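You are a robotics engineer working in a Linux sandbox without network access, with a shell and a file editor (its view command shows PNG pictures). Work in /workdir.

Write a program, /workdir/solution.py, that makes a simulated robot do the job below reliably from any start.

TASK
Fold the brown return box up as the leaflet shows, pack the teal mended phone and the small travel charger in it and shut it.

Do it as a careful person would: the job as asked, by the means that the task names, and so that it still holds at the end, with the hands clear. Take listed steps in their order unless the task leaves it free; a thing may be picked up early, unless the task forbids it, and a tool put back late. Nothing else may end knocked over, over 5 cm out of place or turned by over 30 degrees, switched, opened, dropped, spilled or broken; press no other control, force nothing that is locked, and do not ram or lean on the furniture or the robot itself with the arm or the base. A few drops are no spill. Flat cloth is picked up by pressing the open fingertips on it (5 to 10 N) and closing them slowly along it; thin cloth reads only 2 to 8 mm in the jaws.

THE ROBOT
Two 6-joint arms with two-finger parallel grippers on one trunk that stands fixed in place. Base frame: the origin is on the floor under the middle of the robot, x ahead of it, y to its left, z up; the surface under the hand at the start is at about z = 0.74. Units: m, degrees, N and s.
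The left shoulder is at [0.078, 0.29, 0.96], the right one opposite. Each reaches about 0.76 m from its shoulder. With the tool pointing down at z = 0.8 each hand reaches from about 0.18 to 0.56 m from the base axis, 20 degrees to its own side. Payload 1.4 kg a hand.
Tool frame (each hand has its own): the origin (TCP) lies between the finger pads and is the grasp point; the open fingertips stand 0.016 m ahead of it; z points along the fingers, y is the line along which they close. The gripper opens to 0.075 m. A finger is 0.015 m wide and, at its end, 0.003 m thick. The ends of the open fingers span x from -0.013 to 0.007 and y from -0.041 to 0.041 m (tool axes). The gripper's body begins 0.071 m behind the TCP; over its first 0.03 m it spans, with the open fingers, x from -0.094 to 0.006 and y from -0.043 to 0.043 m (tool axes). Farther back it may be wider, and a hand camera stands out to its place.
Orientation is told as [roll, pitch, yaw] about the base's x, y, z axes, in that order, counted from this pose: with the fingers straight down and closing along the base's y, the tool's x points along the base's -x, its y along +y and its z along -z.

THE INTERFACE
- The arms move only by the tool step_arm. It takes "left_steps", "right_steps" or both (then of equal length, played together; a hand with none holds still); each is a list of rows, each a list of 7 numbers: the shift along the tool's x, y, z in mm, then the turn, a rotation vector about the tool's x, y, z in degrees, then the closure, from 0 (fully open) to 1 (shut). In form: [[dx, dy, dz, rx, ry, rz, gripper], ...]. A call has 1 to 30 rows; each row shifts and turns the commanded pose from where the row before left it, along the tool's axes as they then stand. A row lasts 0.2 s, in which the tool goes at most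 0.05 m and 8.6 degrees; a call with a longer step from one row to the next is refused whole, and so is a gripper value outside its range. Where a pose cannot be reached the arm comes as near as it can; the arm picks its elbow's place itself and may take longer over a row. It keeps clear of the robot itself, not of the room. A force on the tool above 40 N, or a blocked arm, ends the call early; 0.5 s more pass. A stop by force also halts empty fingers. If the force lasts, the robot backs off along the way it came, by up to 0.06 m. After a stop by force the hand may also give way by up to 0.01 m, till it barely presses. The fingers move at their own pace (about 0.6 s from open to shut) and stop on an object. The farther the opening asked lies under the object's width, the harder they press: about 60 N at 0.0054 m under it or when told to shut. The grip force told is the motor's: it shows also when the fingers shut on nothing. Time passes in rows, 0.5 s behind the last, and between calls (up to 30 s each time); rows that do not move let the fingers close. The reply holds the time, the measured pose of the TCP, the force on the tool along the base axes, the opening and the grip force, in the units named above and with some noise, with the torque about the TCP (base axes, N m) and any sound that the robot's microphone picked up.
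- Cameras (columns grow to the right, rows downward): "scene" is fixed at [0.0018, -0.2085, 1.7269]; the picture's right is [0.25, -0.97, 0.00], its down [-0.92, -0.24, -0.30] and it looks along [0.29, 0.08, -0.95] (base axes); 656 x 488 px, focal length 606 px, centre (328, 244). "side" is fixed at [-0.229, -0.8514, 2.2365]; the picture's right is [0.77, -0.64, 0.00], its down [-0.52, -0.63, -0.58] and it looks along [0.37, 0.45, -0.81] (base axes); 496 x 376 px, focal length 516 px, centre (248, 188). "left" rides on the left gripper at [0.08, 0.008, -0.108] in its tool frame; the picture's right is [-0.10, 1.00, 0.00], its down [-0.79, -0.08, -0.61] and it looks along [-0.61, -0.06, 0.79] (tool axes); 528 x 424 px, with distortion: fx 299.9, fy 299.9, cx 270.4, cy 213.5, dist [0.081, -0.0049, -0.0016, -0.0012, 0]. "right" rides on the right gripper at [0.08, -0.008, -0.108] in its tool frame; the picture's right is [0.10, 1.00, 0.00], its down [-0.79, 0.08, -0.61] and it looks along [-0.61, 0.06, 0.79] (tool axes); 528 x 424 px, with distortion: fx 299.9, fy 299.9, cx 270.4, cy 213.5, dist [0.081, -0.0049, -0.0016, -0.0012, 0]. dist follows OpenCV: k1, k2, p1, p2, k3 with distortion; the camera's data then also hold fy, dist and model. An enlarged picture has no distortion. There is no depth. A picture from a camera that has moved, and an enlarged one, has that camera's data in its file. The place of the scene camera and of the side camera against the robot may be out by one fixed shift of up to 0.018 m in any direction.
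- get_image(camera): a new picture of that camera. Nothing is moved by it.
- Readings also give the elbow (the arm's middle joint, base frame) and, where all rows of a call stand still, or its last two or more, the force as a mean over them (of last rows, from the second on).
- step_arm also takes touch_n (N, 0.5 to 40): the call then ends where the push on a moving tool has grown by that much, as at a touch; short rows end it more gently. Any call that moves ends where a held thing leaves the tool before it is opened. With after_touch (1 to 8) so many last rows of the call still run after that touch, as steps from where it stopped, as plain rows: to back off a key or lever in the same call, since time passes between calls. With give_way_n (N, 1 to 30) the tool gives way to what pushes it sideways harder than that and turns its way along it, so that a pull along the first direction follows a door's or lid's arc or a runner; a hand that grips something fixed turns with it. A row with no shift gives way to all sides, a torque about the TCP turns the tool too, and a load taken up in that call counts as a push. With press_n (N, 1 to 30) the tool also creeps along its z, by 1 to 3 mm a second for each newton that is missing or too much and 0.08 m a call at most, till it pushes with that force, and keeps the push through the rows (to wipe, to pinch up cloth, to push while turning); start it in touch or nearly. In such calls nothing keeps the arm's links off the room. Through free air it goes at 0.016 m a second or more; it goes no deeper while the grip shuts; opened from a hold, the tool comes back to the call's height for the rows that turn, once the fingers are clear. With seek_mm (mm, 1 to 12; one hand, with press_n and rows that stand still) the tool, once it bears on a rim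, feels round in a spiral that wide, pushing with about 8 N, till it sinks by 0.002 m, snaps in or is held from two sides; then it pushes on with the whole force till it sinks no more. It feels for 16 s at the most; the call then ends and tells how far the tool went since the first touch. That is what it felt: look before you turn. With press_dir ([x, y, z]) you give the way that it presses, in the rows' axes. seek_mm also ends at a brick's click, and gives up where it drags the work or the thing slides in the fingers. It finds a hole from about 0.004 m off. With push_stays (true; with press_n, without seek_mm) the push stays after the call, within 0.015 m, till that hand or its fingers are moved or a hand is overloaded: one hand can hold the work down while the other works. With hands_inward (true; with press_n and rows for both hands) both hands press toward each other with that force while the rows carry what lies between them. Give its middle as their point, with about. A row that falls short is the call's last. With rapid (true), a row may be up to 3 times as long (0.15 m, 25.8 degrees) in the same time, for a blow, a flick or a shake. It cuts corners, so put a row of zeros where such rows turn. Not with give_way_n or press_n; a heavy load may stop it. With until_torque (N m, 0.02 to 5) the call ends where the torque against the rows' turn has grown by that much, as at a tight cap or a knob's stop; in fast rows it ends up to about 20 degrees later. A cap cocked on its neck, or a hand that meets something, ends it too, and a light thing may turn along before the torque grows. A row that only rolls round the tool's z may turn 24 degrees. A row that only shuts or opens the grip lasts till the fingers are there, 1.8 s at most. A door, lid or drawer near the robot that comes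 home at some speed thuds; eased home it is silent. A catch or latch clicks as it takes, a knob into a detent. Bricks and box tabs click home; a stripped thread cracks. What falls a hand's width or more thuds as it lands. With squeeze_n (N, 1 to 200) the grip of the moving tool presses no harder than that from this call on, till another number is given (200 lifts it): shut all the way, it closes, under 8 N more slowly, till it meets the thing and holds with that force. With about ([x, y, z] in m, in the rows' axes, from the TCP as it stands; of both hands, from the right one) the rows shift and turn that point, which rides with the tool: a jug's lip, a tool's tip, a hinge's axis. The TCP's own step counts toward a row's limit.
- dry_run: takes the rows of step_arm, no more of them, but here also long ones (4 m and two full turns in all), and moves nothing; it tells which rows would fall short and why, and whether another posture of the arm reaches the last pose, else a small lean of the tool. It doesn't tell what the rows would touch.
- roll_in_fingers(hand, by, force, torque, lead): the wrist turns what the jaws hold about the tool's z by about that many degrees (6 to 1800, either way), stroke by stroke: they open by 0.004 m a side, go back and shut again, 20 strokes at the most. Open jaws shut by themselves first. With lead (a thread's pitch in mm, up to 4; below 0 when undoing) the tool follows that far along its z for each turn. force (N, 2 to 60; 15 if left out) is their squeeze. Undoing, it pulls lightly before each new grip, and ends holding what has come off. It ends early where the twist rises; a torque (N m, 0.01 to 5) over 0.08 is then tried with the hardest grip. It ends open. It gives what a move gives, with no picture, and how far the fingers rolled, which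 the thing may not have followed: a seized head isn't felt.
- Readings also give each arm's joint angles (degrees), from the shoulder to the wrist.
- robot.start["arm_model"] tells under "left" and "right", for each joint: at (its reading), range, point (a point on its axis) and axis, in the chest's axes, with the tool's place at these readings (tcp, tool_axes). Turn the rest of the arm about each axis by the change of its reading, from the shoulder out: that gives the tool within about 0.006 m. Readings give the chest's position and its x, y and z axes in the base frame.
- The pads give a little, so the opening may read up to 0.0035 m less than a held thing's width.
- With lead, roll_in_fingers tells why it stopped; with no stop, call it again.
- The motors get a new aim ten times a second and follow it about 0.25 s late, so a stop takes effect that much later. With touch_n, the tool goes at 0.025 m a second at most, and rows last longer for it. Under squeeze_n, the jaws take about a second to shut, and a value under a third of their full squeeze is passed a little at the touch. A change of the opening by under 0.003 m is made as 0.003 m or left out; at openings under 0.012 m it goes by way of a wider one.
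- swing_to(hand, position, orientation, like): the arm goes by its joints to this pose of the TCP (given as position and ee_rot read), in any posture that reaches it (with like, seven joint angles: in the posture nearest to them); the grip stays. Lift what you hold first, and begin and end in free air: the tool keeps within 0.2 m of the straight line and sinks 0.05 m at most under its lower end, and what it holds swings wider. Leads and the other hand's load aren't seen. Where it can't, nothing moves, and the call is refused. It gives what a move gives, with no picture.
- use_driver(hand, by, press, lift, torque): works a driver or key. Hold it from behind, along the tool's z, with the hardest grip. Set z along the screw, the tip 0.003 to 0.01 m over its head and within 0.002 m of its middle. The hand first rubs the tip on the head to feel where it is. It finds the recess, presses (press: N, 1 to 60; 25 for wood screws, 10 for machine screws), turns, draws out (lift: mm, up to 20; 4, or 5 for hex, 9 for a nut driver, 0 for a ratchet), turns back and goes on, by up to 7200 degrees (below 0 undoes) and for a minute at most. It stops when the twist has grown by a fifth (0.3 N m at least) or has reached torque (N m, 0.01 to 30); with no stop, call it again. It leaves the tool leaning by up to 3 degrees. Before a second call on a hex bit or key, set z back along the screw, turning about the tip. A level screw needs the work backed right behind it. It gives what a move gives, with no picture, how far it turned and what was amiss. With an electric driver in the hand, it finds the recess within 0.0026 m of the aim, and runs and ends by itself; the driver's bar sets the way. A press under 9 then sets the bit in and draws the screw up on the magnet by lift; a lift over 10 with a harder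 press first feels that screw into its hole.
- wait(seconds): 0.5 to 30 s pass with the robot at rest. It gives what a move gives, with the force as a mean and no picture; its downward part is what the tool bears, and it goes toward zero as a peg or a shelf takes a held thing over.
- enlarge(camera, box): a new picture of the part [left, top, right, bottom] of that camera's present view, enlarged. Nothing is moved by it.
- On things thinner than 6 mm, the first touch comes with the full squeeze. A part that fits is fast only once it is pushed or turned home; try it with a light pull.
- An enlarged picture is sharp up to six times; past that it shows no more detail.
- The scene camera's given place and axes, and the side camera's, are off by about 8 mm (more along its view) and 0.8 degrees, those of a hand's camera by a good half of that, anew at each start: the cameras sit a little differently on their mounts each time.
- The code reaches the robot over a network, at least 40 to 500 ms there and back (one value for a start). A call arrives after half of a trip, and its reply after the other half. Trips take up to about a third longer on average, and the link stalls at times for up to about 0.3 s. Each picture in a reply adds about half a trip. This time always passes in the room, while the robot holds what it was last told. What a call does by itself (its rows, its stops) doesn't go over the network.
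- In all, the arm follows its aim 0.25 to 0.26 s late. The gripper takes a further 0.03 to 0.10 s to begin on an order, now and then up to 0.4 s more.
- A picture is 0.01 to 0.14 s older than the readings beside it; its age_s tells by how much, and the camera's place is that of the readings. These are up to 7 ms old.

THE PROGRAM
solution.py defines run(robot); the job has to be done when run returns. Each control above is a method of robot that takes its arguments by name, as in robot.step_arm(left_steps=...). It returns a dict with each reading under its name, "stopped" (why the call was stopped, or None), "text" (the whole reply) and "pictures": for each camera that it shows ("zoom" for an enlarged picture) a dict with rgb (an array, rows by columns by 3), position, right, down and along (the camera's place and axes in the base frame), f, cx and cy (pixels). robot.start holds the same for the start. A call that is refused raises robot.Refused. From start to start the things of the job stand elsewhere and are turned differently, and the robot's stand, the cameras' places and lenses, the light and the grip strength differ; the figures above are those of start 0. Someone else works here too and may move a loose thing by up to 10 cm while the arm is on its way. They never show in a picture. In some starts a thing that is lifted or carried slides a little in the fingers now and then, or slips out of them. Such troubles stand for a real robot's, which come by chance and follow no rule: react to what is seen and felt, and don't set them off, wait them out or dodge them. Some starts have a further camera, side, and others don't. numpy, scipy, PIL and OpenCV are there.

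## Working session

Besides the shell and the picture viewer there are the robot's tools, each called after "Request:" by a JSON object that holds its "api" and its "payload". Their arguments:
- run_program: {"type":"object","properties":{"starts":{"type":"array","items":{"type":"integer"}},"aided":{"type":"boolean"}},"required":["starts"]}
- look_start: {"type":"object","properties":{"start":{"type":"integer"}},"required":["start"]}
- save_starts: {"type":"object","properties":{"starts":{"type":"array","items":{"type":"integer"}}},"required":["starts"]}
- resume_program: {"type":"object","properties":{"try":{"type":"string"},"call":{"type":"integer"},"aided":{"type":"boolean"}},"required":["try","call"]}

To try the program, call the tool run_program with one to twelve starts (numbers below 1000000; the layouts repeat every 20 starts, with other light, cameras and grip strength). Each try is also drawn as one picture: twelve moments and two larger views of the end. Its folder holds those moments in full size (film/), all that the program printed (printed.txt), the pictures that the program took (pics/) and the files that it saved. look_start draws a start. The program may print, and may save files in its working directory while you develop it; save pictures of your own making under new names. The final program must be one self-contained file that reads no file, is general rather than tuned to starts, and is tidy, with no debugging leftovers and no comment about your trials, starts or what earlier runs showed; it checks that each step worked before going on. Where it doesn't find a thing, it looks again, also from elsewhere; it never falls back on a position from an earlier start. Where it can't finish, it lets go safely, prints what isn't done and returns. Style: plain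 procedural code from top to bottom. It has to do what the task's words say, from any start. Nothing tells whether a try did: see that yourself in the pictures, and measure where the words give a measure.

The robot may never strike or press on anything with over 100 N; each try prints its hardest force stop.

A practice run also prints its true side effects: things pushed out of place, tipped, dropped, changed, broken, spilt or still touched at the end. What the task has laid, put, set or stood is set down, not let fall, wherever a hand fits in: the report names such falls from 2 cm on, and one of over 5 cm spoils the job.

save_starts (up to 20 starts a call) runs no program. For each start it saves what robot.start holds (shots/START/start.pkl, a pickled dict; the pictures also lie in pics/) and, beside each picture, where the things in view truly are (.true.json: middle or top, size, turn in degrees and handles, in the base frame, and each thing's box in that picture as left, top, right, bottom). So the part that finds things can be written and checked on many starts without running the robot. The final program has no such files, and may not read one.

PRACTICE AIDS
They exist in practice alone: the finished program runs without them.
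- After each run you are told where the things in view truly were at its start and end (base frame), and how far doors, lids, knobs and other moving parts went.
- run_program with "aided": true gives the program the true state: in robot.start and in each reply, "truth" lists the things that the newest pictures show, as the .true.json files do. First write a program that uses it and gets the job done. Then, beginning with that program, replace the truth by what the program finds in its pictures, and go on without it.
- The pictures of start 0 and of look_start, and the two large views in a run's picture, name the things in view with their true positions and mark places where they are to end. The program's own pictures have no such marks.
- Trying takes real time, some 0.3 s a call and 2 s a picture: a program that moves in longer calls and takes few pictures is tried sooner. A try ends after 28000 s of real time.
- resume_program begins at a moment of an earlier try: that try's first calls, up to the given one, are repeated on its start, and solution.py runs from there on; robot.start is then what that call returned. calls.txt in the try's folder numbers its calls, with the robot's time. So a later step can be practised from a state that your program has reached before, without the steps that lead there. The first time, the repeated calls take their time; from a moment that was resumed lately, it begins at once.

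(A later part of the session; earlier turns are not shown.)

Request:
{"api": "run_program", "payload": {"starts": [4]}}

```text
start 4: the program ran to its end; ended at 59 s after 54 calls; force stops 0; side effects: none; picture: runs/003_start4/film.png
truly, at the start (base frame, m): brown return box middle [0.497, 0.166, 0.747], turned 90.0 degrees; teal mended phone middle [0.49, -0.159, 0.754], turned -164.0 degrees; brown return box inside top [0.495, 0.166, 0.749], turned 90.0 degrees; small travel charger middle [0.297, -0.114, 0.757], turned -117.0 degrees; brown return box right lid wing middle [0.336, 0.257, 0.747], turned to 0.0 degrees (shut 90.0, open 0.0); brown return box right back ear middle [0.416, 0.267, 0.747], turned to 0.0 degrees (shut 90.0, open 0.0); brown return box lid flap middle [0.268, 0.165, 0.747], turned to 0.0 degrees (shut 90.0, open 0.0); brown return box right side middle [0.496, 0.267, 0.747], turned to -0.0 degrees (shut 90.0, open 0.0); brown return box lid middle [0.339, 0.166, 0.747], turned to 0.0 degrees (shut 90.0, open 0.0); brown return box back wall middle [0.415, 0.166, 0.747], turned to 0.0 degrees (shut 90.0, open 0.0)
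truly, at the end (base frame, m): brown return box middle [0.497, 0.166, 0.747], turned 90.0 degrees; teal mended phone middle [0.49, -0.159, 0.754], turned -164.0 degrees; brown return box inside top [0.495, 0.166, 0.749], turned 90.0 degrees; small travel charger middle [0.297, -0.114, 0.757], turned -117.0 degrees; brown return box left lid wing middle [0.337, 0.074, 0.747], turned to 0.0 degrees (shut 90.0, open 0.0); brown return box left back ear middle [0.417, 0.065, 0.747], turned to 0.0 degrees (shut 90.0, open 0.0); brown return box lid flap middle [0.268, 0.165, 0.747], turned to 0.0 degrees (shut 90.0, open 0.0); brown return box lid middle [0.339, 0.166, 0.747], turned to 0.0 degrees (shut 90.0, open 0.0); brown return box back wall middle [0.415, 0.166, 0.747], turned to 0.0 degrees (shut 90.0, open 0.0); brown return box left side middle [0.497, 0.065, 0.747], turned to -0.0 degrees (shut 90.0, open 0.0); brown return box right lid wing middle [0.336, 0.257, 0.747], turned to 0.0 degrees (shut 90.0, open 0.0); brown return box right back ear middle [0.416, 0.267, 0.747], turned to 0.0 degrees (shut 90.0, open 0.0); black work board middle [0.509, -0.1, 0.743], turned -90.0 degrees; brown return box left front ear middle [0.579, 0.066, 0.747], turned to -0.0 degrees (shut 90.0, open 0.0); brown return box right side middle [0.496, 0.267, 0.747], turned to -0.0 degrees (shut 90.0, open 0.0); brown return box front wall middle [0.578, 0.167, 0.747], turned to -0.0 degrees (shut 90.0, open 0.0)
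truly, parts that move: brown return box right lid wing turns from 90 (shut) to 0 (open) degrees: 0 at the start, 0 to 0 on the way, 0 at the end; brown return box right back ear turns from 90 (shut) to 0 (open) degrees: 0 at the start, 0 to 0 on the way, 0 at the end; brown return box lid flap turns from 90 (shut) to 0 (open) degrees: 0 at the start, 0 to 0 on the way, 0 at the end; brown return box right side turns from 90 (shut) to 0 (open) degrees: -0 at the start, -0 to -0 on the way, -0 at the end; brown return box lid turns from 90 (shut) to 0 (open) degrees: 0 at the start, 0 to 0 on the way, 0 at the end; brown return box back wall turns from 90 (shut) to 0 (open) degrees: 0 at the start, 0 to 0 on the way, 0 at the end; brown return box left lid wing turns from 90 (shut) to 0 (open) degrees: 0 at the start, 0 to 0 on the way, 0 at the end; brown return box left back ear turns from 90 (shut) to 0 (open) degrees: 0 at the start, 0 to 0 on the way, 0 at the end
  1.5 -0.2] F [1.5, -0.9, -0.7] [0.0, 3.9, 0.0, 107.2, 70.3, 89.8, -0.3] None 17.7
left [0.3   0.3   0.954] err [-1.3 -0.3 -2.2] [-0.3  1.4 -0.2] F [1.5, -0.4, 0.0] [0.0, 3.9, 0.0, 107.2, 70.3, 89.8, -0.3] None 18.5
left [0.3   0.3   0.952] err [ 0.2 -0.3 -0.6] [-0.3  1.  -0.2] F [1.3, -0.7, 0.6] [0.0, 3.9, 0.0, 107.2, 69.8, 89.8, -0.3] None 19.2
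left [0.3  0.3  0.95] err [ 0.8 -0.6  0.6] [-0.3  0.8 -0.3] F [1.9, 0.0, 0.3] [0.0, 3.9, 0.0, 107.4, 69.5, 89.8, -0.3] None 20.0
left [0.35 0.17 0.95] err [-2.4  0.2  1.4] [-0.5 -0.3 -0.5] F [-3.3, 1.5, 0.3] [21.2, 18.2, 0.0, 89.8, 71.5, 89.6, 20.7] None 22.0
left [0.45 0.17 0.95] err [-0.1 -3.1  3.5] [-0.6 -0.7  0.4] F [-4.3, 1.1, -1.8] [16.9, 43.4, 0.0, 50.6, 85.1, 89.6, 17.2] None 23.9
left [0.45 0.17 0.87] err [ 0.8 -3.1  7.6] [-0.6 -0.6  0.3] F [1.6, -1.0, 0.5] [16.9, 43.4, 0.0, 68.0, 67.9, 89.6, 17.1] None 25.6
left [0.45 0.17 0.8 ] err [ 1.8 -3.9  9.2] [-0.6 -0.7  0.3] F [-0.4, 0.3, 0.2] [16.9, 47.8, 0.0, 76.2, 55.1, 89.6, 17.2] None 27.3
left [0.45 0.17 0.9 ] err [ -4.6   1.7 -13.8] [0.5 1.8 0.9] F [0.3, 0.1, -0.1] [22.1, 42.2, 0.0, 68.4, 71.2, 89.7, -37.1] None 30.2
left [0.45 0.17 0.9 ] err [-2.6 -3.3 -7.9] [-0.   1.5 -0.9] F [3.0, -1.2, 0.0] [13.0, 36.8, 0.0, 75.9, 68.7, 89.7, 72.1] None 34.9
left [0.45 0.1  0.9 ] err [-1.  -0.7 -8.2] [-0.2  1.8  0.3] F [2.5, -0.8, -0.1] [29.8, 24.7, 0.0, 96.1, 34.3, 103.5, 27.2] None 37.9
left [0.35 0.17 0.9 ] err [-1.1  1.2  0.5] [ 0.5 -1.7 -0. ] F [-3.0, 1.0, 0.0] [18.2, 42.2, 0.0, 73.3, 86.9, 83.3, 17.0] None 40.6
left [0.4  0.17 0.9 ] err [-5.5 -0.5  6.2] [-0.9  0.6  0. ] F [-3.5, 1.9, -0.6] [29.1, 44.2, 0.0, 65.7, 85.7, 114.8, 32.4] None 42.9
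left [0.4  0.17 0.9 ] err [-0.1  1.9 -6.7] [1.2 1.4 0.4] F [2.7, 0.5, -0.3] [7.0, 28.7, 0.0, 93.5, 55.1, 61.3, 8.5] None 45.8
left [0.4  0.17 0.9 ] err [-1.6 -1.1  3.7] [-0.9 -0.8 -0.3] F [-2.3, 1.0, 0.0] [18.7, 29.9, 0.0, 84.0, 65.1, 89.4, 18.4] None 48.0
taken dict_keys(['stopped', 'text', 'taken', 'pictures'])
left [0.3  0.05 1.  ] err [ 4.6 -0.5 -4.2] [0.9 0.4 0.7] F [2.1, 0.5, 0.2] [17.4, 2.5, 0.0, 132.9, -2.8, 23.9, 50.3] None 51.3
left [0.3  0.05 1.  ] err [ 3.3 -0.3 -5. ] [0.9 0.8 0.7] F [0.0, -0.6, 0.1] [17.4, 2.5, 0.0, 133.3, -3.0, 23.7, 50.6] None 53.4
left [0.3  0.05 1.  ] err [ 2.8 -1.1  1.6] [-0.7  0.4 -0.5] F [2.0, -0.4, -0.5] [21.8, -9.5, 0.0, 134.9, -0.3, 25.4, -22.0] None 57.0
left [0.3  0.05 1.  ] err [ 2.3 -0.7  0. ] [-0.5  0.4 -0.2] F [1.0, -0.4, 1.1] [21.8, -9.6, 0.0, 135.2, -0.3, 25.8, -22.0] None 59.1
```

```bash
cd /workdir; head -22 runs/003_start4/printed.txt; ls runs/003_start4/pics | grep png | tr '\n' ' '; cat > w/mont.py <<'EOF'
import sys,cv2,numpy as np
def mont(files,out,cols=2,w=656,gain=1.0):
    ims=[]
    for f in files:
        im=cv2.imread(f) if isinstance(f,str) else f
        h=int(w*0.78)
        s=min(w/im.shape[1],h/im.shape[0]); im=cv2.resize(im,None,fx=s,fy=s,interpolation=cv2.INTER_AREA if s<1 else cv2.INTER_CUBIC)
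        if gain!=1: im=(255*(im/255.)**(1/gain)).astype(np.uint8)
        c=np.zeros((h,w,3),np.uint8); c[:im.shape[0],:im.shape[1]]=im[:h,:w]
        if isinstance(f,str): cv2.putText(c,f.split('/')[-1][:-4],(4,16),0,.55,(0,255,255),1,cv2.LINE_AA)
        ims.append(c)
    while len(ims)%cols: ims.append(0*ims[0])
    cv2.imwrite(out,np.vstack([np.hstack(ims[i:i+cols]) for i in range(0,len(ims),cols)]))
if __name__=='__main__':
    mont(sys.argv[4:],'/workdir/w/m.png',int(sys.argv[1]),int(sys.argv[2]),float(sys.argv[3]))
EOF
python3 w/mont.py 2 656 1.6 $(ls runs/003_start4/pics/*.png | tail -4)
```

```text
left [0.3  0.3  0.95] err [0.3 0.3 4.9] [-0.2 -0.5 -1.5] F [-0.9, -0.1, 0.0] [0.0, 2.5, 0.0, 107.6, 69.4, 89.7, -1.4] None 2.0
left [0.3  0.3  0.95] err [ 1.1 -1.1  4.6] [-0.3 -0.6 -0.4] F [0.7, -0.3, 1.3] [0.1, 2.5, 0.0, 107.7, 69.1, 89.7, -0.3] None 2.8
left [0.3  0.3  0.95] err [ 1.1 -1.1  4.6] [-0.3 -0.6 -0.4] F [-0.1, 0.4, 0.3] [0.1, 2.5, 0.0, 107.7, 69.1, 89.7, -0.3] None 3.5
left [0.3  0.3  0.95] err [ 1.  -1.1  4.5] [-0.3 -0.6 -0.4] F [0.1, 0.1, 1.1] [0.1, 2.6, 0.0, 107.7, 69.1, 89.7, -0.3] None 4.3
left [0.302 0.3   0.95 ] err [-1.2 -0.6  3.4] [-0.3 -0.3 -0.3] F [-1.9, 0.4, 0.0] [0.0, 2.8, 0.0, 107.7, 69.2, 89.7, -0.3] None 5.1
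left [0.304 0.3   0.95 ] err [-3.2 -0.7  1.2] [-0.3  0.3 -0.3] F [-1.3, -0.1, -0.8] [0.1, 3.4, 0.0, 107.7, 69.2, 89.7, -0.3] None 5.9
left [0.306 0.3   0.95 ] err [-5.2 -0.9  0.6] [-0.3  0.4 -0.3] F [-0.7, -0.6, -0.3] [0.1, 3.6, 0.0, 107.7, 69.2, 89.7, -0.3] None 6.7
left [0.308 0.3   0.95 ] err [-5.5 -0.7  0.4] [-0.3  0.5 -0.3] F [-2.0, 0.5, -1.8] [0.0, 4.1, 0.0, 107.2, 69.2, 89.7, -0.3] None 7.4
left [0.31 0.3  0.95] err [-6.4 -0.3 -0.5] [-0.3  0.7 -0.3] F [-2.2, 0.5, -1.3] [0.0, 4.5, 0.0, 107.0, 69.2, 89.7, -0.3] None 8.2
left [0.308 0.3   0.95 ] err [-4.4 -0.5 -0.4] [-0.3  0.7 -0.3] F [-2.1, 0.4, -0.2] [0.0, 4.5, 0.0, 107.0, 69.2, 89.7, -0.3] None 9.0
left [0.306 0.3   0.95 ] err [-2.5 -0.8 -0.3] [-0.3  0.7 -0.4] F [0.0, -0.7, 0.1] [0.1, 4.4, 0.0, 107.0, 69.2, 89.7, -0.3] None 9.8
left [0.304 0.3   0.95 ] err [-0.4 -0.4 -0.3] [-0.3  0.6 -0.3] F [0.5, 1.2, -1.1] [0.0, 4.4, 0.0, 107.0, 69.2, 89.7, -0.3] None 10.6
left [0.302 0.3   0.95 ] err [ 1.4 -0.5 -0.2] [-0.3  0.6 -0.3] F [2.0, 0.0, 0.9] [0.0, 4.4, 0.0, 107.0, 69.2, 89.7, -0.3] None 11.3
left [0.3  0.3  0.95] err [ 1.3 -1.1 -1.8] [-0.3  1.1 -0.4] F [2.6, 0.7, 1.8] [0.1, 4.3, 0.0, 107.6, 69.2, 89.7, -0.3] None 12.1
left [0.3   0.3   0.952] err [ 1.  -0.8 -3.3] [-0.3  1.  -0.3] F [1.6, -0.3, 0.3] [0.1, 4.2, 0.0, 107.5, 69.3, 89.7, -0.3] None 12.9
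left [0.3   0.3   0.954] err [ 0.8 -0.9 -5.2] [-0.3  1.  -0.3] F [1.6, 0.5, -0.2] [0.1, 4.2, 0.0, 107.5, 69.3, 89.7, -0.3] None 13.7
left [0.3   0.3   0.956] err [-0.3 -0.9 -7. ] [-0.3  1.2 -0.3] F [-0.1, -0.2, -0.5] [0.1, 4.2, 0.0, 107.5, 69.6, 89.7, -0.3] None 14.5
left [0.3   0.3   0.958] err [-1.9 -0.4 -8. ] [-0.3  1.6 -0.3] F [0.0, -0.5, -1.0] [0.0, 4.2, 0.0, 107.4, 70.0, 89.8, -0.3] None 15.3
left [0.3  0.3  0.96] err [-2.1 -0.4 -8. ] [-0.3  1.6 -0.2] F [0.0, 0.0, -2.0] [0.0, 4.0, 0.0, 107.2, 70.4, 89.8, -0.3] None 16.1
left [0.3   0.3   0.958] err [-1.9 -0.4 -5.9] [-0.3  1.5 -0.3] F [1.0, -0.3, -0.6] [0.0, 4.0, 0.0, 107.2, 70.4, 89.8, -0.3] None 16.9
left [0.3   0.3   0.956] err [-1.7 -0.4 -3.9] [-0.3  1.5 -0.2] F [1.5, -0.9, -0.7] [0.0, 3.9, 0.0, 107.2, 70.3, 89.8, -0.3] None 17.7
left [0.3   0.3   0.954] err [-1.3 -0.3 -2.2] [-0.3  1.4 -0.2] F [1.5, -0.4, 0.0] [0.0, 3.9, 0.0, 107.2, 70.3, 89.8, -0.3] None 18.5
000_left.png 000_right.png 000_scene.png 000_side.png 030_left.png 032_left.png 034_left.png 037_left.png 039_left.png 042_left.png 044_left.png 047_left.png 049_left.png 052_left.png 054_left.png 057_zoom.png 059_left.png 062_zoom.png 064_zoom.png 
```

View /workdir/w/m.png

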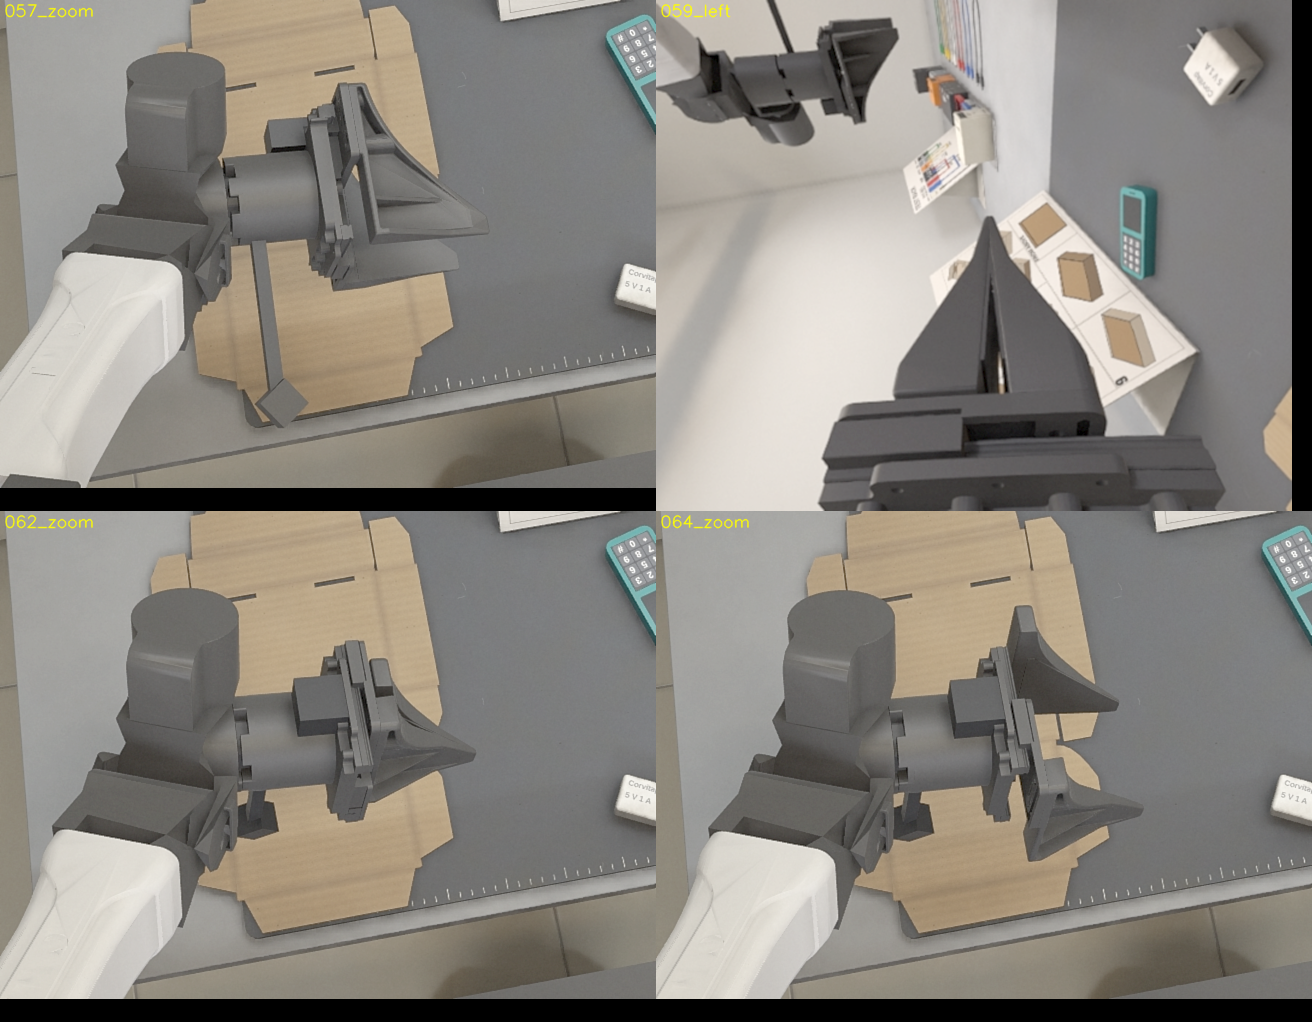

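```bash
cd /workdir; cat > w/base.py <<'EOF'
import numpy as np, cv2, pickle
from scipy.spatial.transform import Rotation as Rot
R0=np.diag([-1.,1,-1])
def rpy(*a): return Rot.from_euler('xyz',a,degrees=True).as_matrix()@R0
def pose(r,h): return np.array(r[h+'_position']),rpy(*r[h+'_ee_rot'])
def T_(R=np.eye(3),p=(0,0,0)):
    T=np.eye(4); T[:3,:3]=R; T[:3,3]=p; return T
def exp6(x): return T_(Rot.from_rotvec(x[3:]).as_matrix(),x[:3])
def camT(p):
    R=np.stack([p['right'],p['down'],p['along']],1); u,_,v=np.linalg.svd(R)
    return T_(u@v,p['position'])
def projc(p,Xc):
    x=Xc[...,0]/Xc[...,2]; y=Xc[...,1]/Xc[...,2]
    if 'dist' in p:
        k1,k2,p1,p2,k3=p['dist']; r2=np.minimum(x*x+y*y,4); k=1+r2*(k1+r2*(k2+r2*k3))
        x,y=x*k+2*p1*x*y+p2*(r2+2*x*x),y*k+p1*(r2+2*y*y)+2*p2*x*y
    return np.stack([p['cx']+p['f']*x,p['cy']+p.get('fy',p['f'])*y],-1)
def app(T,X): return X@T[:3,:3].T+T[:3,3]
HALF=[(0,-145.3),(27.5,-145.3),(30.5,-148.3),(60.5,-148.3),(63,-145.3),(75.8,-145.3),(78.7,-107.7),(79,-102),(83.3,-102),(83.3,-68),(82,-62),(82.5,-59),(84.8,-59),(84.8,-109.3),(109.3,-109.3),(119,-89.5),(119,-59),(121,-59),(121,59),(119,59),(119,85),(109,105),(85,105),(85,59),(82,59),(82,102),(78.3,102),(78.3,107.3),(83.5,108.2),(88.3,111.3),(96.3,119.5),(102.5,129),(108.4,141),(108.4,195.5),(78.3,208),(78.3,215),(72.3,215.5),(60.5,245.3),(0,245.3)]
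OUT=np.array(HALF+[(-u,v) for u,v in HALF[-2:0:-1]])/1000
SLOT=np.array([(26.6,-57.8),(26.6,-53.4),(63.3,-53.4),(63.3,-57.8)])/1000
def samples(poly,step=.003,minlen=.008):
    P=[];D=[]
    for a,b in zip(poly,np.roll(poly,-1,0)):
        L=np.linalg.norm(b-a)
        if L<minlen: continue
        n=max(1,int((L-.003)/step))
        for t in (np.arange(n)+.5)/n: P.append(a+(b-a)*(.0015+t*(L-.003))/L); D.append((b-a)/L)
    return np.array(P),np.array(D)
def brown(rgb):
    f=cv2.GaussianBlur(rgb.astype(np.float32),(0,0),.7)
    return f[...,0]-f[...,2]
def fitflat(p,Tbc,rng=(30,20,10,5,3,3),th=.0028):
    """Tbc: box->camera. box z=0 at underside"""
    P,D=samples(OUT); N=np.stack([D[:,1],-D[:,0]],1)
    keep=~((np.abs(P[:,0])>.08)&(np.abs(P[:,0])<.087)&(np.abs(P[:,1])<.11)); P,D,N=P[keep],D[keep],N[keep]
    B=brown(p['rgb']); G=p['rgb'].astype(np.float32).sum(2)/3
    for w in rng:
        C=np.linalg.inv(Tbc)[:3,3]
        facing=((C[:2]-P)*N).sum(1)>0
        X=np.c_[P,np.where(facing,0,th)]
        Xc=app(Tbc,X); q=projc(p,Xc); qd=projc(p,app(Tbc,X+np.c_[D,0*D[:,0]]*.001))-q
        qd/=np.linalg.norm(qd,axis=1)[:,None]; n=np.stack([qd[:,1],-qd[:,0]],1)
        qn=projc(p,app(Tbc,X+np.c_[N,0*D[:,0]]*.001))-q; n*=np.sign((n*qn).sum(1))[:,None]
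        s=np.arange(-w-2,w+2.01,.5); S=(q[:,None]+s[None,:,None]*n[:,None]).astype(np.float32)
        prof=cv2.remap(B,S[...,0],S[...,1],cv2.INTER_LINEAR,borderValue=np.nan)
        g=prof[:,:-4]-prof[:,4:]; ok=np.isfinite(g).all(1)&(Xc[:,2]>.02); g=np.nan_to_num(g)
        k=np.clip(g.argmax(1),1,g.shape[1]-2); i=np.arange(len(k))
        a,b,c=g[i,k-1],g[i,k],g[i,k+1]; off=s[2:-2][k]+.5*np.clip(.5*(a-c)/np.minimum(a-2*b+c,-1e-6),-1,1)
        ok&=b>8
        tgt=q+off[:,None]*n
        for it in range(4):
            def res(x): return ((projc(p,app(exp6(x)@Tbc,X[ok]))-tgt[ok])*n[ok]).sum(1)
            r=res(np.zeros(6)); J=np.stack([(res(e*1e-5)-r)/1e-5 for e in np.eye(6)],1)
            W=1/(1+(r/max(.5,w/6))**2)**(2 if w<8 else 1)
            x=-np.linalg.solve(J.T@(J*W[:,None])+np.eye(6)*50,J.T@(W*r)); Tbc=exp6(x)@Tbc
    return Tbc,(np.abs(r)<1).sum(),np.median(np.abs(r))
def drawflat(p,Tbc,sc=1):
    im=cv2.resize(p['rgb'][:,:,::-1],None,fx=sc,fy=sc)
    P,_=samples(OUT,.002,0); Xc=app(Tbc,np.c_[P,0*P[:,0]+.0028])
    for q in projc(p,Xc[Xc[:,2]>.02]):
        if np.abs(q).max()<2000: cv2.circle(im,(int((q[0]+.5)*sc),int((q[1]+.5)*sc)),0,(0,255,0),1)
    return im
EOF
cat > w/t1.py <<'EOF'
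import sys; sys.path.insert(0,'w')
from base import *; from mont import mont
np.set_printoptions(suppress=True,precision=2,linewidth=150)
LOG=pickle.load(open('runs/003_start4/log.pkl','rb'))
Tb=T_(Rot.from_euler('z',90,degrees=True).as_matrix(),[.4966,.166,.746])
ims=[]
for r,q in LOG[:11]:
    p=q['pictures']['left']; Tc=camT(p)
    Tbc,n,m=fitflat(p,np.linalg.inv(Tc)@Tb)
    Tt=Tb@np.linalg.inv(Tbc); pm,Rm=pose(r,'left'); Th=T_(Rm,pm)
    Tht=Tt@np.linalg.inv(Tc)@Th
    E=np.linalg.inv(Th)@Tht
    print(n,round(m,2),'tcp err',(Tht[:3,3]-pm)*1000,'rot',np.degrees(Rot.from_matrix(Tht[:3,:3]@Rm.T).as_rotvec()),'tool',E[:3,3]*1000,np.degrees(Rot.from_matrix(E[:3,:3]).as_rotvec()))
    ims.append(drawflat(p,Tbc))
mont(ims,'w/m.png',4,400)
EOF
python3 w/t1.py
```

```text
219 0.1 tcp err [-2.94 -2.    4.32] rot [-0.82  0.49 -0.46] tool [ 2.9  -2.07 -4.32] [0.82 0.48 0.45]
190 0.08 tcp err [-2.71 -3.03  4.66] rot [-0.93  0.54 -0.57] tool [ 2.67 -3.06 -4.66] [0.93 0.55 0.55]
178 0.1 tcp err [-3.34 -2.82  4.37] rot [-0.87  0.66 -0.59] tool [ 3.31 -2.85 -4.37] [0.87 0.67 0.57]
154 0.11 tcp err [-2.99 -2.93  4.39] rot [-0.75  0.65 -0.52] tool [ 2.95 -2.96 -4.4 ] [0.75 0.66 0.5 ]
164 0.07 tcp err [-2.04  2.65  2.08] rot [-0.78  0.83 -0.35] tool [ 3.37 -0.43 -2.  ] [ 1.1  -0.23  0.38]
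192 0.09 tcp err [ 0.77 -4.75  4.26] rot [-0.95  0.63 -0.63] tool [ 3.74 -3.   -4.28] [-0.06  1.12  0.66]
159 0.07 tcp err [-3.68 -1.09  0.61] rot [-0.22  1.34 -0.75] tool [ 2.96 -1.07 -2.27] [0.54 1.34 0.55]
89 0.47 tcp err [-41.64  11.31   2.98] rot [ -4.92 -14.55   0.16] tool [39.38 11.34 13.81] [  4.63 -14.55   1.69]
192 0.08 tcp err [-2.71 -3.73  1.04] rot [-0.81  0.78  0.14] tool [ 2.72 -2.77 -2.7 ] [0.82 0.75 0.26]
163 0.09 tcp err [-3.53 -0.67  5.19] rot [-0.67  0.16 -0.49] tool [ 3.66 -3.03 -4.16] [0.65 0.39 0.37]
190 0.09 tcp err [-2.5  -1.54  4.38] rot [-0.94  0.6  -0.46] tool [ 2.43 -1.62 -4.39] [0.95 0.6  0.44]
```

View /workdir/w/m.png

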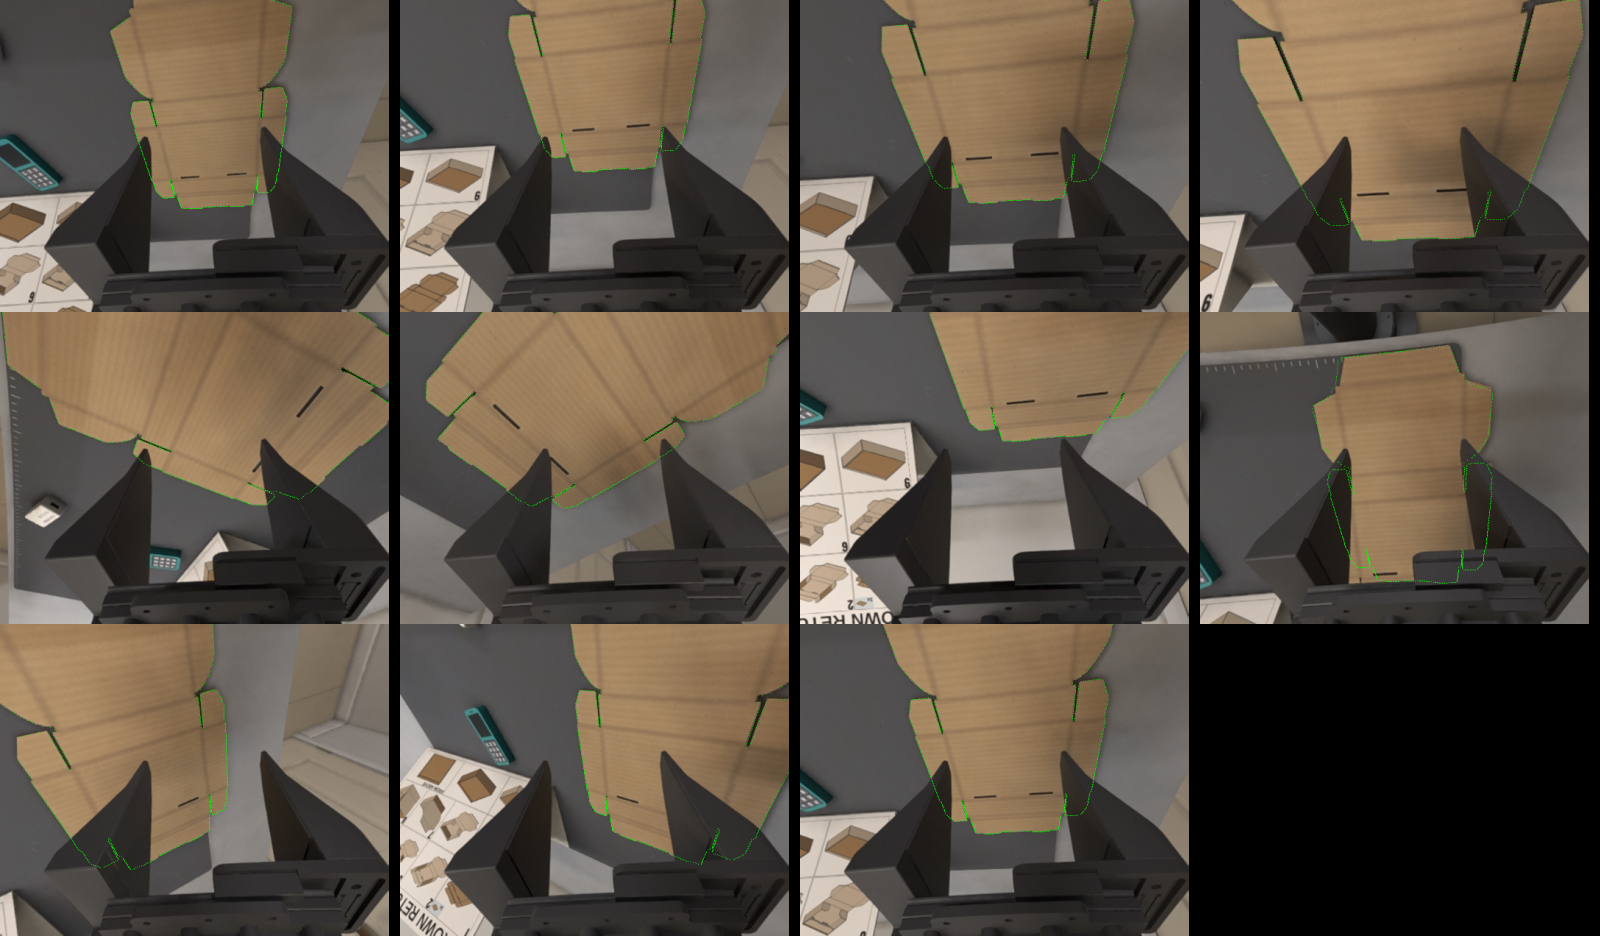

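```bash
cd /workdir; cat > w/kin.py <<'EOF'
import numpy as np, pickle
from base import *
BASE={'left':np.array([.06,.3,.96]),'right':np.array([.06,-.3,.96])}
L0,L2,L3,A3,L4,L5,OX=.02,.264,.25224,np.radians(13.76),.074,.166,.0447
def rx(a): c,s=np.cos(a),np.sin(a); return np.array([[1,0,0],[0,c,-s],[0,s,c]])
def ry(a): c,s=np.cos(a),np.sin(a); return np.array([[c,0,s],[0,1,0],[-s,0,c]])
def rz(a): c,s=np.cos(a),np.sin(a); return np.array([[c,-s,0],[s,c,0],[0,0,1]])
def fk(h,q):
    A=rz(q[0]); p=BASE[h]+A[:,0]*L0+A@ry(q[1])[:,2]*L2+A@ry(q[1]+q[2]-A3)[:,2]*L3
    B=A@ry(q[1]+q[2]+q[3]); p=p+B[:,2]*L4
    R=B@rx(q[4])@rz(q[5])
    return T_(R,p+R@[OX,0,L5])
def ik(h,T):
    R=T[:3,:3]; W=T[:3,3]-R@[OX,0,L5]-BASE[h]
    q0=np.arctan2(W[1],W[0]); A=rz(q0); W=A.T@W; Rl=A.T@R
    s=np.arctan2(Rl[0,2],Rl[2,2])%(2*np.pi); M=ry(s).T@Rl
    q4=np.arctan2(-M[1,2],M[2,2]); q5=np.arctan2(-M[0,1],M[0,0])
    x,z=W[0]-L0-L4*np.sin(s),W[2]-L4*np.cos(s)
    c=(x*x+z*z-L2*L2-L3*L3)/(2*L2*L3); e=np.arccos(np.clip(c,-1,1))
    q1=np.arctan2(x,z)-np.arctan2(L3*np.sin(e),L2+L3*np.cos(e)); q2=e+A3
    return np.array([q0,q1,q2,s-q1-q2,q4,q5]),abs(c)<1
def qread(h,a):
    a=np.radians(np.array(a)[[0,1,3,4,5,6]]); s=-1 if h=='left' else 1
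    return np.array([s*a[0],a[1],a[2],a[3],s*(a[4]-np.pi/2),s*a[5]])
EOF
cat > w/t2.py <<'EOF'
import sys; sys.path.insert(0,'w')
from kin import *
import kin
np.set_printoptions(suppress=True,precision=2,linewidth=150)
LOG=pickle.load(open('runs/003_start4/log.pkl','rb'))
for r,q in LOG:
  for h in ('left','right')[:1+(r is LOG[0][0])]:
    p,R=pose(r,h); qq=qread(h,r[h+'_joint angles']); T=fk(h,qq)
    print((T[:3,3]-p)*1000,np.degrees(Rot.from_matrix(T[:3,:3]@R.T).as_rotvec()),np.degrees(ik(h,T_(R,p))[0]-qq))
for i in range(3):
    s=pickle.load(open(f'shots/{i}/start.pkl','rb'))
    for h in('left','right'):
        m=s['arm_model'][h]; P=np.array(m['point']);A=np.array(m['axis'])
        z=np.array(m['tool_axes'][2]); x=np.array(m['tool_axes'][0]); t=np.array(m['tcp'])
        print(np.array([np.linalg.norm(P[3]-P[1]),np.linalg.norm(P[4]-P[3]),np.linalg.norm(np.cross(P[5]-P[4],A[5])),(t-P[5])@z,(t-P[6])@x,(t-P[6])@np.array(m['tool_axes'][1])])*1000,P[0],(P[4]-P[0])@A[1],(P[6]-P[0])@A[1])
EOF
python3 w/t2.py
```

```text
[-0.72  0.34  0.5 ] [-0.05 -0.03 -0.  ] [-0.03  0.22 -0.18 -0.   -0.04 -0.03]
[-0.43  0.35  0.45] [-0.   -0.08  0.  ] [-0.    0.18 -0.08 -0.03  0.04 -0.  ]
[-0.78 -0.15  0.53] [-0.05 -0.04 -0.1 ] [ 0.04  0.29 -0.37  0.14 -0.03 -0.06]
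[-1.13 -0.24  0.27] [ 0.01  0.05 -0.1 ] [ 0.08  0.22 -0.32  0.05 -0.   -0.02]
[-0.52 -0.01  0.33] [-0.05 -0.04  0.  ] [ 0.01  0.2  -0.27  0.13 -0.03  0.01]
[-0.71  0.26  0.43] [-0.05 -0.   -0.11] [-0.    0.25 -0.32  0.09 -0.04 -0.11]
[ 0.11 -0.71  0.73] [ 0.04 -0.09  0.01] [ 0.11  0.05  0.1  -0.07  0.06  0.13]
[-0.79  0.13 -0.47] [-0.06  0.08  0.03] [ 0.    0.09 -0.22  0.07 -0.07  0.07]
[-0.4  -0.11  0.61] [0.01 0.03 0.03] [ 0.03  0.09 -0.03 -0.08 -0.02  0.05]
[-0.7  -0.49  0.14] [-0.07  0.01  0.01] [ 0.08  0.13 -0.17  0.04 -0.09  0.07]
[-0.84  0.31  0.2 ] [ 0.01 -0.01  0.05] [-0.03  0.22 -0.29  0.08  0.02  0.02]
[-0.9   0.13  0.21] [0.02 0.04 0.  ] [ 0.02  0.17 -0.22  0.01  0.    0.02]
[-0.47  0.35  0.28] [ 0.02 -0.06  0.06] [-0.03  0.21 -0.14 -0.03  0.05 -0.01]
[-0.81  0.47 -0.01] [-0.05  0.06 -0.  ] [-0.05  0.16 -0.22  0.05 -0.08  0.03]
[-0.35  0.36 -0.34] [ 0.01 -0.    0.04] [-0.03  0.1  -0.15  0.04  0.01 -0.01]
[-0.    0.67 -0.58] [0.06 0.08 0.08] [-0.11  0.02 -0.07 -0.13 -0.   -0.09]
[264.02 252.17  74.   166.36  43.94  -0.06] [ 0.06  0.3  -0.04] -5.227000000001948e-05 -0.0004115599999999999
[263.97 252.17  73.99 166.34  44.03  -0.02] [ 0.06 -0.3  -0.04] 1.2889999999994676e-05 -0.0003325599999999887
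[263.95 252.25  73.92 166.32  43.99   0.01] [ 0.06  0.3  -0.04] -4.7839999999962205e-05 0.0001726400000000157
[264.03 252.25  73.97 166.3   43.93   0.02] [ 0.06 -0.3  -0.04] 3.991999999997997e-05 -0.00023348000000002702
[264.03 252.23  74.05 166.34  44.06  -0.03] [ 0.06  0.3  -0.04] -7.259999999996962e-05 0.0002754300000000084
[264.   252.19  74.01 166.3   43.98   0.08] [ 0.06 -0.3  -0.04] -4.9890000000005616e-05 -0.0004541899999999925
```

```bash
cd /workdir; sed -i 's/.02,.264,.25224,np.radians(13.76),.074,.166,.0447/.02,.264,.2522,np.radians(13.76),.074,.1663,.044/' w/kin.py; cat > w/e1.py <<'EOF'
import time
def run(robot):
    t0=time.time()
    cmd={h:T_(*pose(robot.start,h)[::-1]) for h in('left','right')}
    LOG=[]; rng=np.random.default_rng(1)
    def goq(h,q,g=0,hold=0,slow=1):
        qa=ik(h,cmd[h])[0]
        n=int(max(1,np.ceil(np.abs(q-qa).max()/np.radians(4)*slow)))
        while True:
            Ts=[cmd[h]]+[fk(h,qa+(q-qa)*(i+1)/n) for i in range(n)]
            rows=[]
            for A,B in zip(Ts,Ts[1:]):
                D=np.linalg.inv(A)@B; rows.append([*(D[:3,3]*1000),*np.degrees(Rot.from_matrix(D[:3,:3]).as_rotvec()),g])
            rows=np.array(rows)
            if np.linalg.norm(rows[:,:3],axis=1).max()<45 and np.linalg.norm(rows[:,3:6],axis=1).max()<8: break
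            n+=1
        rows=rows.tolist()+[[0,0,0,0,0,0,g]]*hold
        for i in range(0,len(rows),30): r=robot.step_arm(**{h+'_steps':rows[i:i+30]})
        cmd[h]=Ts[-1]
        LOG.append(dict(h=h,qc=q.copy(),r=r))
        return r
    b=[t for t in robot.start['truth'] if t['name']=='brown return box'][0]
    c=np.array(b['centre'])
    goq('right',ik('right',T_(rpy(0,0,0),[.25,-.45,1.0]))[0])
    for h in('left','right'):
        az=np.degrees(np.arctan2(*(c-BASE[h])[1::-1]))
        n=0
        while n<14:
            R=rpy(*rng.uniform([-35,-35,az-70],[35,20,az+70]))
            aim=c+rng.uniform(-.06,.06,3)*[1,1,0]
            p=aim-R@(np.array([.08,0,-.108])+np.array([-.43,0,.9])*rng.uniform(.2,.4))
            q,ok=ik(h,T_(R,p))
            if not ok or p[2]<.87 or p[0]>.47 or abs(q[3])>1.45 or abs(q[5])>1.9 or q[2]<.5: continue
            n+=1
            goq(h,q,g=n%2); goq(h,q,g=n%2,hold=3)
            LOG[-1]['pic']=robot.get_image(camera=h)['pictures'][h]
            for k in range(2):
                q=q+np.radians(rng.uniform(-2,2,6)*[1,1,1,.6,.6,.6]); goq(h,q,g=n%2)
        goq(h,ik(h,T_(rpy(0,0,0),[.25,.45 if h=='left' else -.45,1.0]))[0])
    pickle.dump((robot.start,LOG),open('log.pkl','wb'))
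    print('real',time.time()-t0)
EOF
(cat w/base.py; grep -v "^from base" w/kin.py; cat w/e1.py) > solution.py
```

```text
(no output)
```

Request:
{"api": "run_program", "payload": {"starts": [0,15,6], "aided": true}}

```text
start 0: the program ran to its end; ended at 237 s after 143 calls; force stops 0; side effects: none; picture: runs/004_start0/film.png
truly, at the start (base frame, m): brown return box middle [0.461, 0.104, 0.747], turned 41.0 degrees; teal mended phone middle [0.468, -0.189, 0.754], turned 89.0 degrees; brown return box inside top [0.46, 0.105, 0.749], turned 41.0 degrees; small travel charger middle [0.251, -0.179, 0.757], turned -36.0 degrees; brown return box left lid wing middle [0.287, 0.165, 0.747], turned to 0.0 degrees (shut 90.0, open 0.0); brown return box left back ear middle [0.332, 0.099, 0.747], turned to 0.0 degrees (shut 90.0, open 0.0); brown return box lid middle [0.358, 0.223, 0.747], turned to -0.0 degrees (shut 90.0, open 0.0); brown return box back wall middle [0.408, 0.165, 0.747], turned to -0.0 degrees (shut 90.0, open 0.0); brown return box lid flap middle [0.311, 0.277, 0.747], turned to -0.0 degrees (shut 90.0, open 0.0); brown return box left side middle [0.384, 0.037, 0.747], turned to -0.0 degrees (shut 90.0, open 0.0); brown return box right lid wing middle [0.425, 0.284, 0.747], turned to 0.0 degrees (shut 90.0, open 0.0); brown return box right back ear middle [0.484, 0.23, 0.747], turned to 0.0 degrees (shut 90.0, open 0.0); brown return box left front ear middle [0.438, -0.025, 0.747], turned to -0.0 degrees (shut 90.0, open 0.0); brown return box right side middle [0.537, 0.17, 0.747], turned to 0.0 degrees (shut 90.0, open 0.0); brown return box front wall middle [0.514, 0.042, 0.747], turned to -0.0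 degrees (shut 90.0, open 0.0); brown return box wall top middle [0.529, 0.025, 0.747], turned to 0.0 degrees (shut 90.0, open 0.0)
truly, at the end (base frame, m): brown return box middle [0.461, 0.104, 0.747], turned 41.0 degrees; teal mended phone middle [0.468, -0.189, 0.754], turned 89.0 degrees; brown return box inside top [0.46, 0.105, 0.749], turned 41.0 degrees; small travel charger middle [0.251, -0.179, 0.757], turned -36.0 degrees; brown return box lid flap middle [0.311, 0.277, 0.747], turned to -0.0 degrees (shut 90.0, open 0.0); brown return box right lid wing middle [0.425, 0.284, 0.747], turned to 0.0 degrees (shut 90.0, open 0.0); brown return box lid middle [0.358, 0.223, 0.747], turned to -0.0 degrees (shut 90.0, open 0.0); brown return box left lid wing middle [0.287, 0.165, 0.747], turned to 0.0 degrees (shut 90.0, open 0.0); brown return box right back ear middle [0.484, 0.23, 0.747], turned to 0.0 degrees (shut 90.0, open 0.0); brown return box back wall middle [0.408, 0.165, 0.747], turned to -0.0 degrees (shut 90.0, open 0.0); leaflet middle [0.617, -0.302, 0.879], turned -93.0 degrees; brown return box left back ear middle [0.332, 0.099, 0.747], turned to 0.0 degrees (shut 90.0, open 0.0); black work board middle [0.466, -0.148, 0.743], turned -93.0 degrees
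truly, parts that move: brown return box left lid wing turns from 90 (shut) to 0 (open) degrees: 0 at the start, 0 to 0 on the way, 0 at the end; brown return box left back ear turns from 90 (shut) to 0 (open) degrees: 0 at the start, 0 to 0 on the way, 0 at the end; brown return box lid turns from 90 (shut) to 0 (open) degrees: -0 at the start, -0 to -0 on the way, -0 at the end; brown return box back wall turns from 90 (shut) to 0 (open) degrees: -0 at the start, -0 to -0 on the way, -0 at the end; brown return box lid flap turns from 90 (shut) to 0 (open) degrees: -0 at the start, -0 to -0 on the way, -0 at the end; brown return box left side turns from 90 (shut) to 0 (open) degrees: -0 at the start, -0 to -0 on the way, -0 at the end; brown return box right lid wing turns from 90 (shut) to 0 (open) degrees: 0 at the start, 0 to 0 on the way, 0 at the end; brown return box right back ear turns from 90 (shut) to 0 (open) degrees: 0 at the start, 0 to 0 on the way, 0 at the end
real 151.5646641254425

start 15: the program ran to its end; ended at 217 s after 143 calls; force stops 0; side effects: none; picture: runs/004_start15/film.png
truly, at the start (base frame, m): brown return box middle [0.448, 0.102, 0.747], turned -93.0 degrees; teal mended phone middle [0.437, -0.17, 0.754], turned 100.0 degrees; brown return box inside top [0.45, 0.102, 0.749], turned -93.0 degrees; small travel charger middle [0.356, -0.198, 0.757], turned -155.0 degrees; black work board middle [0.453, -0.149, 0.743], turned -90.0 degrees; brown return box right front ear middle [0.361, 0.005, 0.747], turned to -0.0 degrees (shut 90.0, open 0.0); brown return box right side middle [0.444, 0.001, 0.747], turned to 0.0 degrees (shut 90.0, open 0.0); leaflet middle [0.612, -0.294, 0.879],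 turned -90.0 degrees; brown return box right back ear middle [0.524, -0.002, 0.747], turned to 0.0 degrees (shut 90.0, open 0.0); brown return box left front ear middle [0.371, 0.207, 0.747], turned to -0.0 degrees (shut 90.0, open 0.0); brown return box front wall middle [0.367, 0.106, 0.747], turned to -0.0 degrees (shut 90.0, open 0.0); brown return box wall top middle [0.344, 0.107, 0.747], turned to 0.0 degrees (shut 90.0, open 0.0); brown return box inner wall middle [0.322, 0.108, 0.747], turned to 0.0 degrees (shut 90.0, open 0.0); brown return box left side middle [0.453, 0.203, 0.747], turned to -0.0 degrees (shut 90.0, open 0.0); brown return box right lid wing middle [0.604, 0.004, 0.747], turned to 0.0 degrees (shut 90.0, open 0.0); brown return box back wall middle [0.529, 0.099, 0.747], turned to -0.0 degrees (shut 90.0, open 0.0)
truly, at the end (base frame, m): brown return box middle [0.448, 0.102, 0.747], turned -93.0 degrees; teal mended phone middle [0.437, -0.17, 0.754], turned 100.0 degrees; brown return box inside top [0.45, 0.102, 0.749], turned -93.0 degrees; small travel charger middle [0.356, -0.198, 0.757], turned -155.0 degrees; brown return box left front ear middle [0.371, 0.207, 0.747], turned to -0.0 degrees (shut 90.0, open 0.0); brown return box left side middle [0.453, 0.203, 0.747], turned to -0.0 degrees (shut 90.0, open 0.0); leaflet middle [0.612, -0.294, 0.879], turned -90.0 degrees; brown return box inner wall middle [0.322, 0.108, 0.747], turned to 0.0 degrees (shut 90.0, open 0.0); brown return box wall top middle [0.344, 0.107, 0.747], turned to 0.0 degrees (shut 90.0, open 0.0); black work board middle [0.453, -0.149, 0.743], turned -90.0 degrees; brown return box front wall middle [0.367, 0.106, 0.747], turned to -0.0 degrees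 (shut 90.0, open 0.0)
truly, parts that move: brown return box right front ear turns from 90 (shut) to 0 (open) degrees: -0 at the start, -0 to -0 on the way, -0 at the end; brown return box right side turns from 90 (shut) to 0 (open) degrees: 0 at the start, 0 to 0 on the way, 0 at the end; brown return box right back ear turns from 90 (shut) to 0 (open) degrees: 0 at the start, 0 to 0 on the way, 0 at the end; brown return box left front ear turns from 90 (shut) to 0 (open) degrees: -0 at the start, -0 to -0 on the way, -0 at the end; brown return box front wall turns from 90 (shut) to 0 (open) degrees: -0 at the start, -0 to -0 on the way, -0 at the end; brown return box wall top turns from 90 (shut) to 0 (open) degrees: 0 at the start, 0 to 0 on the way, 0 at the end; brown return box inner wall turns from 90 (shut) to 0 (open) degrees: 0 at the start, 0 to 0 on the way, 0 at the end; brown return box left side turns from 90 (shut) to 0 (open) degrees: -0 at the start, -0 to -0 on the way, -0 at the end
real 143.66973423957825

start 6: the program ran to its end; ended at 205 s after 143 calls; force stops 0; side effects: none; picture: runs/004_start6/film.png
truly, at the start (base frame, m): brown return box middle [0.405, 0.143, 0.747], turned -92.0 degrees; teal mended phone middle [0.484, -0.181, 0.754], turned -107.0 degrees; brown return box inside top [0.407, 0.143, 0.749], turned -92.0 degrees; small travel charger middle [0.29, -0.237, 0.757], turned 96.0 degrees; brown return box left front ear middle [0.327, 0.247, 0.747], turned to -0.0 degrees (shut 90.0, open 0.0); brown return box left side middle [0.409, 0.244, 0.747], turned to -0.0 degrees (shut 90.0, open 0.0); brown return box inner wall middle [0.278, 0.148, 0.747], turned to 0.0 degrees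 (shut 90.0, open 0.0); brown return box left back ear middle [0.489, 0.241, 0.747], turned to 0.0 degrees (shut 90.0, open 0.0); brown return box wall top middle [0.301, 0.147, 0.747], turned to 0.0 degrees (shut 90.0, open 0.0); brown return box front wall middle [0.324, 0.146, 0.747], turned to -0.0 degrees (shut 90.0, open 0.0)
truly, at the end (base frame, m): brown return box middle [0.405, 0.143, 0.747], turned -92.0 degrees; teal mended phone middle [0.484, -0.181, 0.754], turned -107.0 degrees; brown return box inside top [0.407, 0.143, 0.749], turned -92.0 degrees; small travel charger middle [0.29, -0.237, 0.757], turned 96.0 degrees; brown return box left front ear middle [0.327, 0.247, 0.747], turned to -0.0 degrees (shut 90.0, open 0.0); brown return box left side middle [0.409, 0.244, 0.747], turned to -0.0 degrees (shut 90.0, open 0.0); brown return box inner wall middle [0.278, 0.148, 0.747], turned to 0.0 degrees (shut 90.0, open 0.0); brown return box wall top middle [0.301, 0.147, 0.747], turned to 0.0 degrees (shut 90.0, open 0.0); brown return box front wall middle [0.324, 0.146, 0.747], turned to -0.0 degrees (shut 90.0, open 0.0); brown return box left back ear middle [0.489, 0.241, 0.747], turned to 0.0 degrees (shut 90.0, open 0.0)
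truly, parts that move: brown return box left front ear turns from 90 (shut) to 0 (open) degrees: -0 at the start, -0 to -0 on the way, -0 at the end; brown return box left side turns from 90 (shut) to 0 (open) degrees: -0 at the start, -0 to -0 on the way, -0 at the end; brown return box inner wall turns from 90 (shut) to 0 (open) degrees: 0 at the start, 0 to 0 on the way, 0 at the end; brown return box left back ear turns from 90 (shut) to 0 (open) degrees: 0 at the start, 0 to 0 on the way, 0 at the end; brown return box wall top turns from 90 (shut) to 0 (open) degrees: 0 at the start, 0 to 0 on the way, 0 at the end; brown return box front wall turns from 90 (shut) to 0 (open) degrees: -0 at the start, -0 to -0 on the way, -0 at the end; brown return box back wall turns from 90 (shut) to 0 (open) degrees: 0 at the start, 0 to 0 on the way, 0 at the end; brown return box left lid wing turns from 90 (shut) to 0 (open) degrees: 0 at the start, 0 to 0 on the way, 0 at the end
real 136.22867727279663
```

```bash
cd /workdir; ls runs
```

```text
002_start4
003_start4
004_start0
004_start15
004_start6
```

```bash
cd /workdir; cat > w/t3.py <<'EOF'
import sys; sys.path.insert(0,'w')
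from kin import *
np.set_printoptions(suppress=True,precision=2,linewidth=170)
def plot(series,fn):
    W,H=260,200; im=np.full((H*len(series),W*6,3),255,np.uint8)
    for i,S in enumerate(series):
        for j in range(6):
            ox,oy=j*W+W//2,i*H+H//2
            cv2.line(im,(ox-W//2+5,oy),(ox+W//2-5,oy),(200,200,200)); cv2.line(im,(ox,oy-H//2+5),(ox,oy+H//2-5),(200,200,200))
            for k in(-1,1): cv2.line(im,(ox-W//2+5,oy+k*50),(ox+W//2-5,oy+k*50),(230,230,230))
            for x,y,c in S[j]: cv2.circle(im,(int(ox+np.clip(x,-4,4)*30),int(oy-np.clip(y,-1.9,1.9)*50)),2,c,-1)
    cv2.imwrite(fn,im)
series=[]
for s in(0,15,6):
    st,LOG=pickle.load(open(f'runs/004_start{s}/log.pkl','rb'))
    for h in('left','right'):
        L=[l for l in LOG if l['h']==h]
        qc=np.degrees([l['qc'] for l in L]); qm=np.degrees([ik(h,T_(*pose(l['r'],h)[::-1]))[0] for l in L])
        S=[[] for j in range(6)]
        for i in range(1,len(L)):
            col=(0,0,255) if 'pic' in L[i] else (255,0,0) if 'pic' in L[min(i+1,len(L)-1)] else (0,160,0)
            for j in range(6): S[j].append((qc[i,j]-qm[i-1,j],qc[i,j]-qm[i,j],col))
        series.append(S)
plot(series,'w/m.png')
EOF
python3 w/t3.py
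```

```text
(no output)
```

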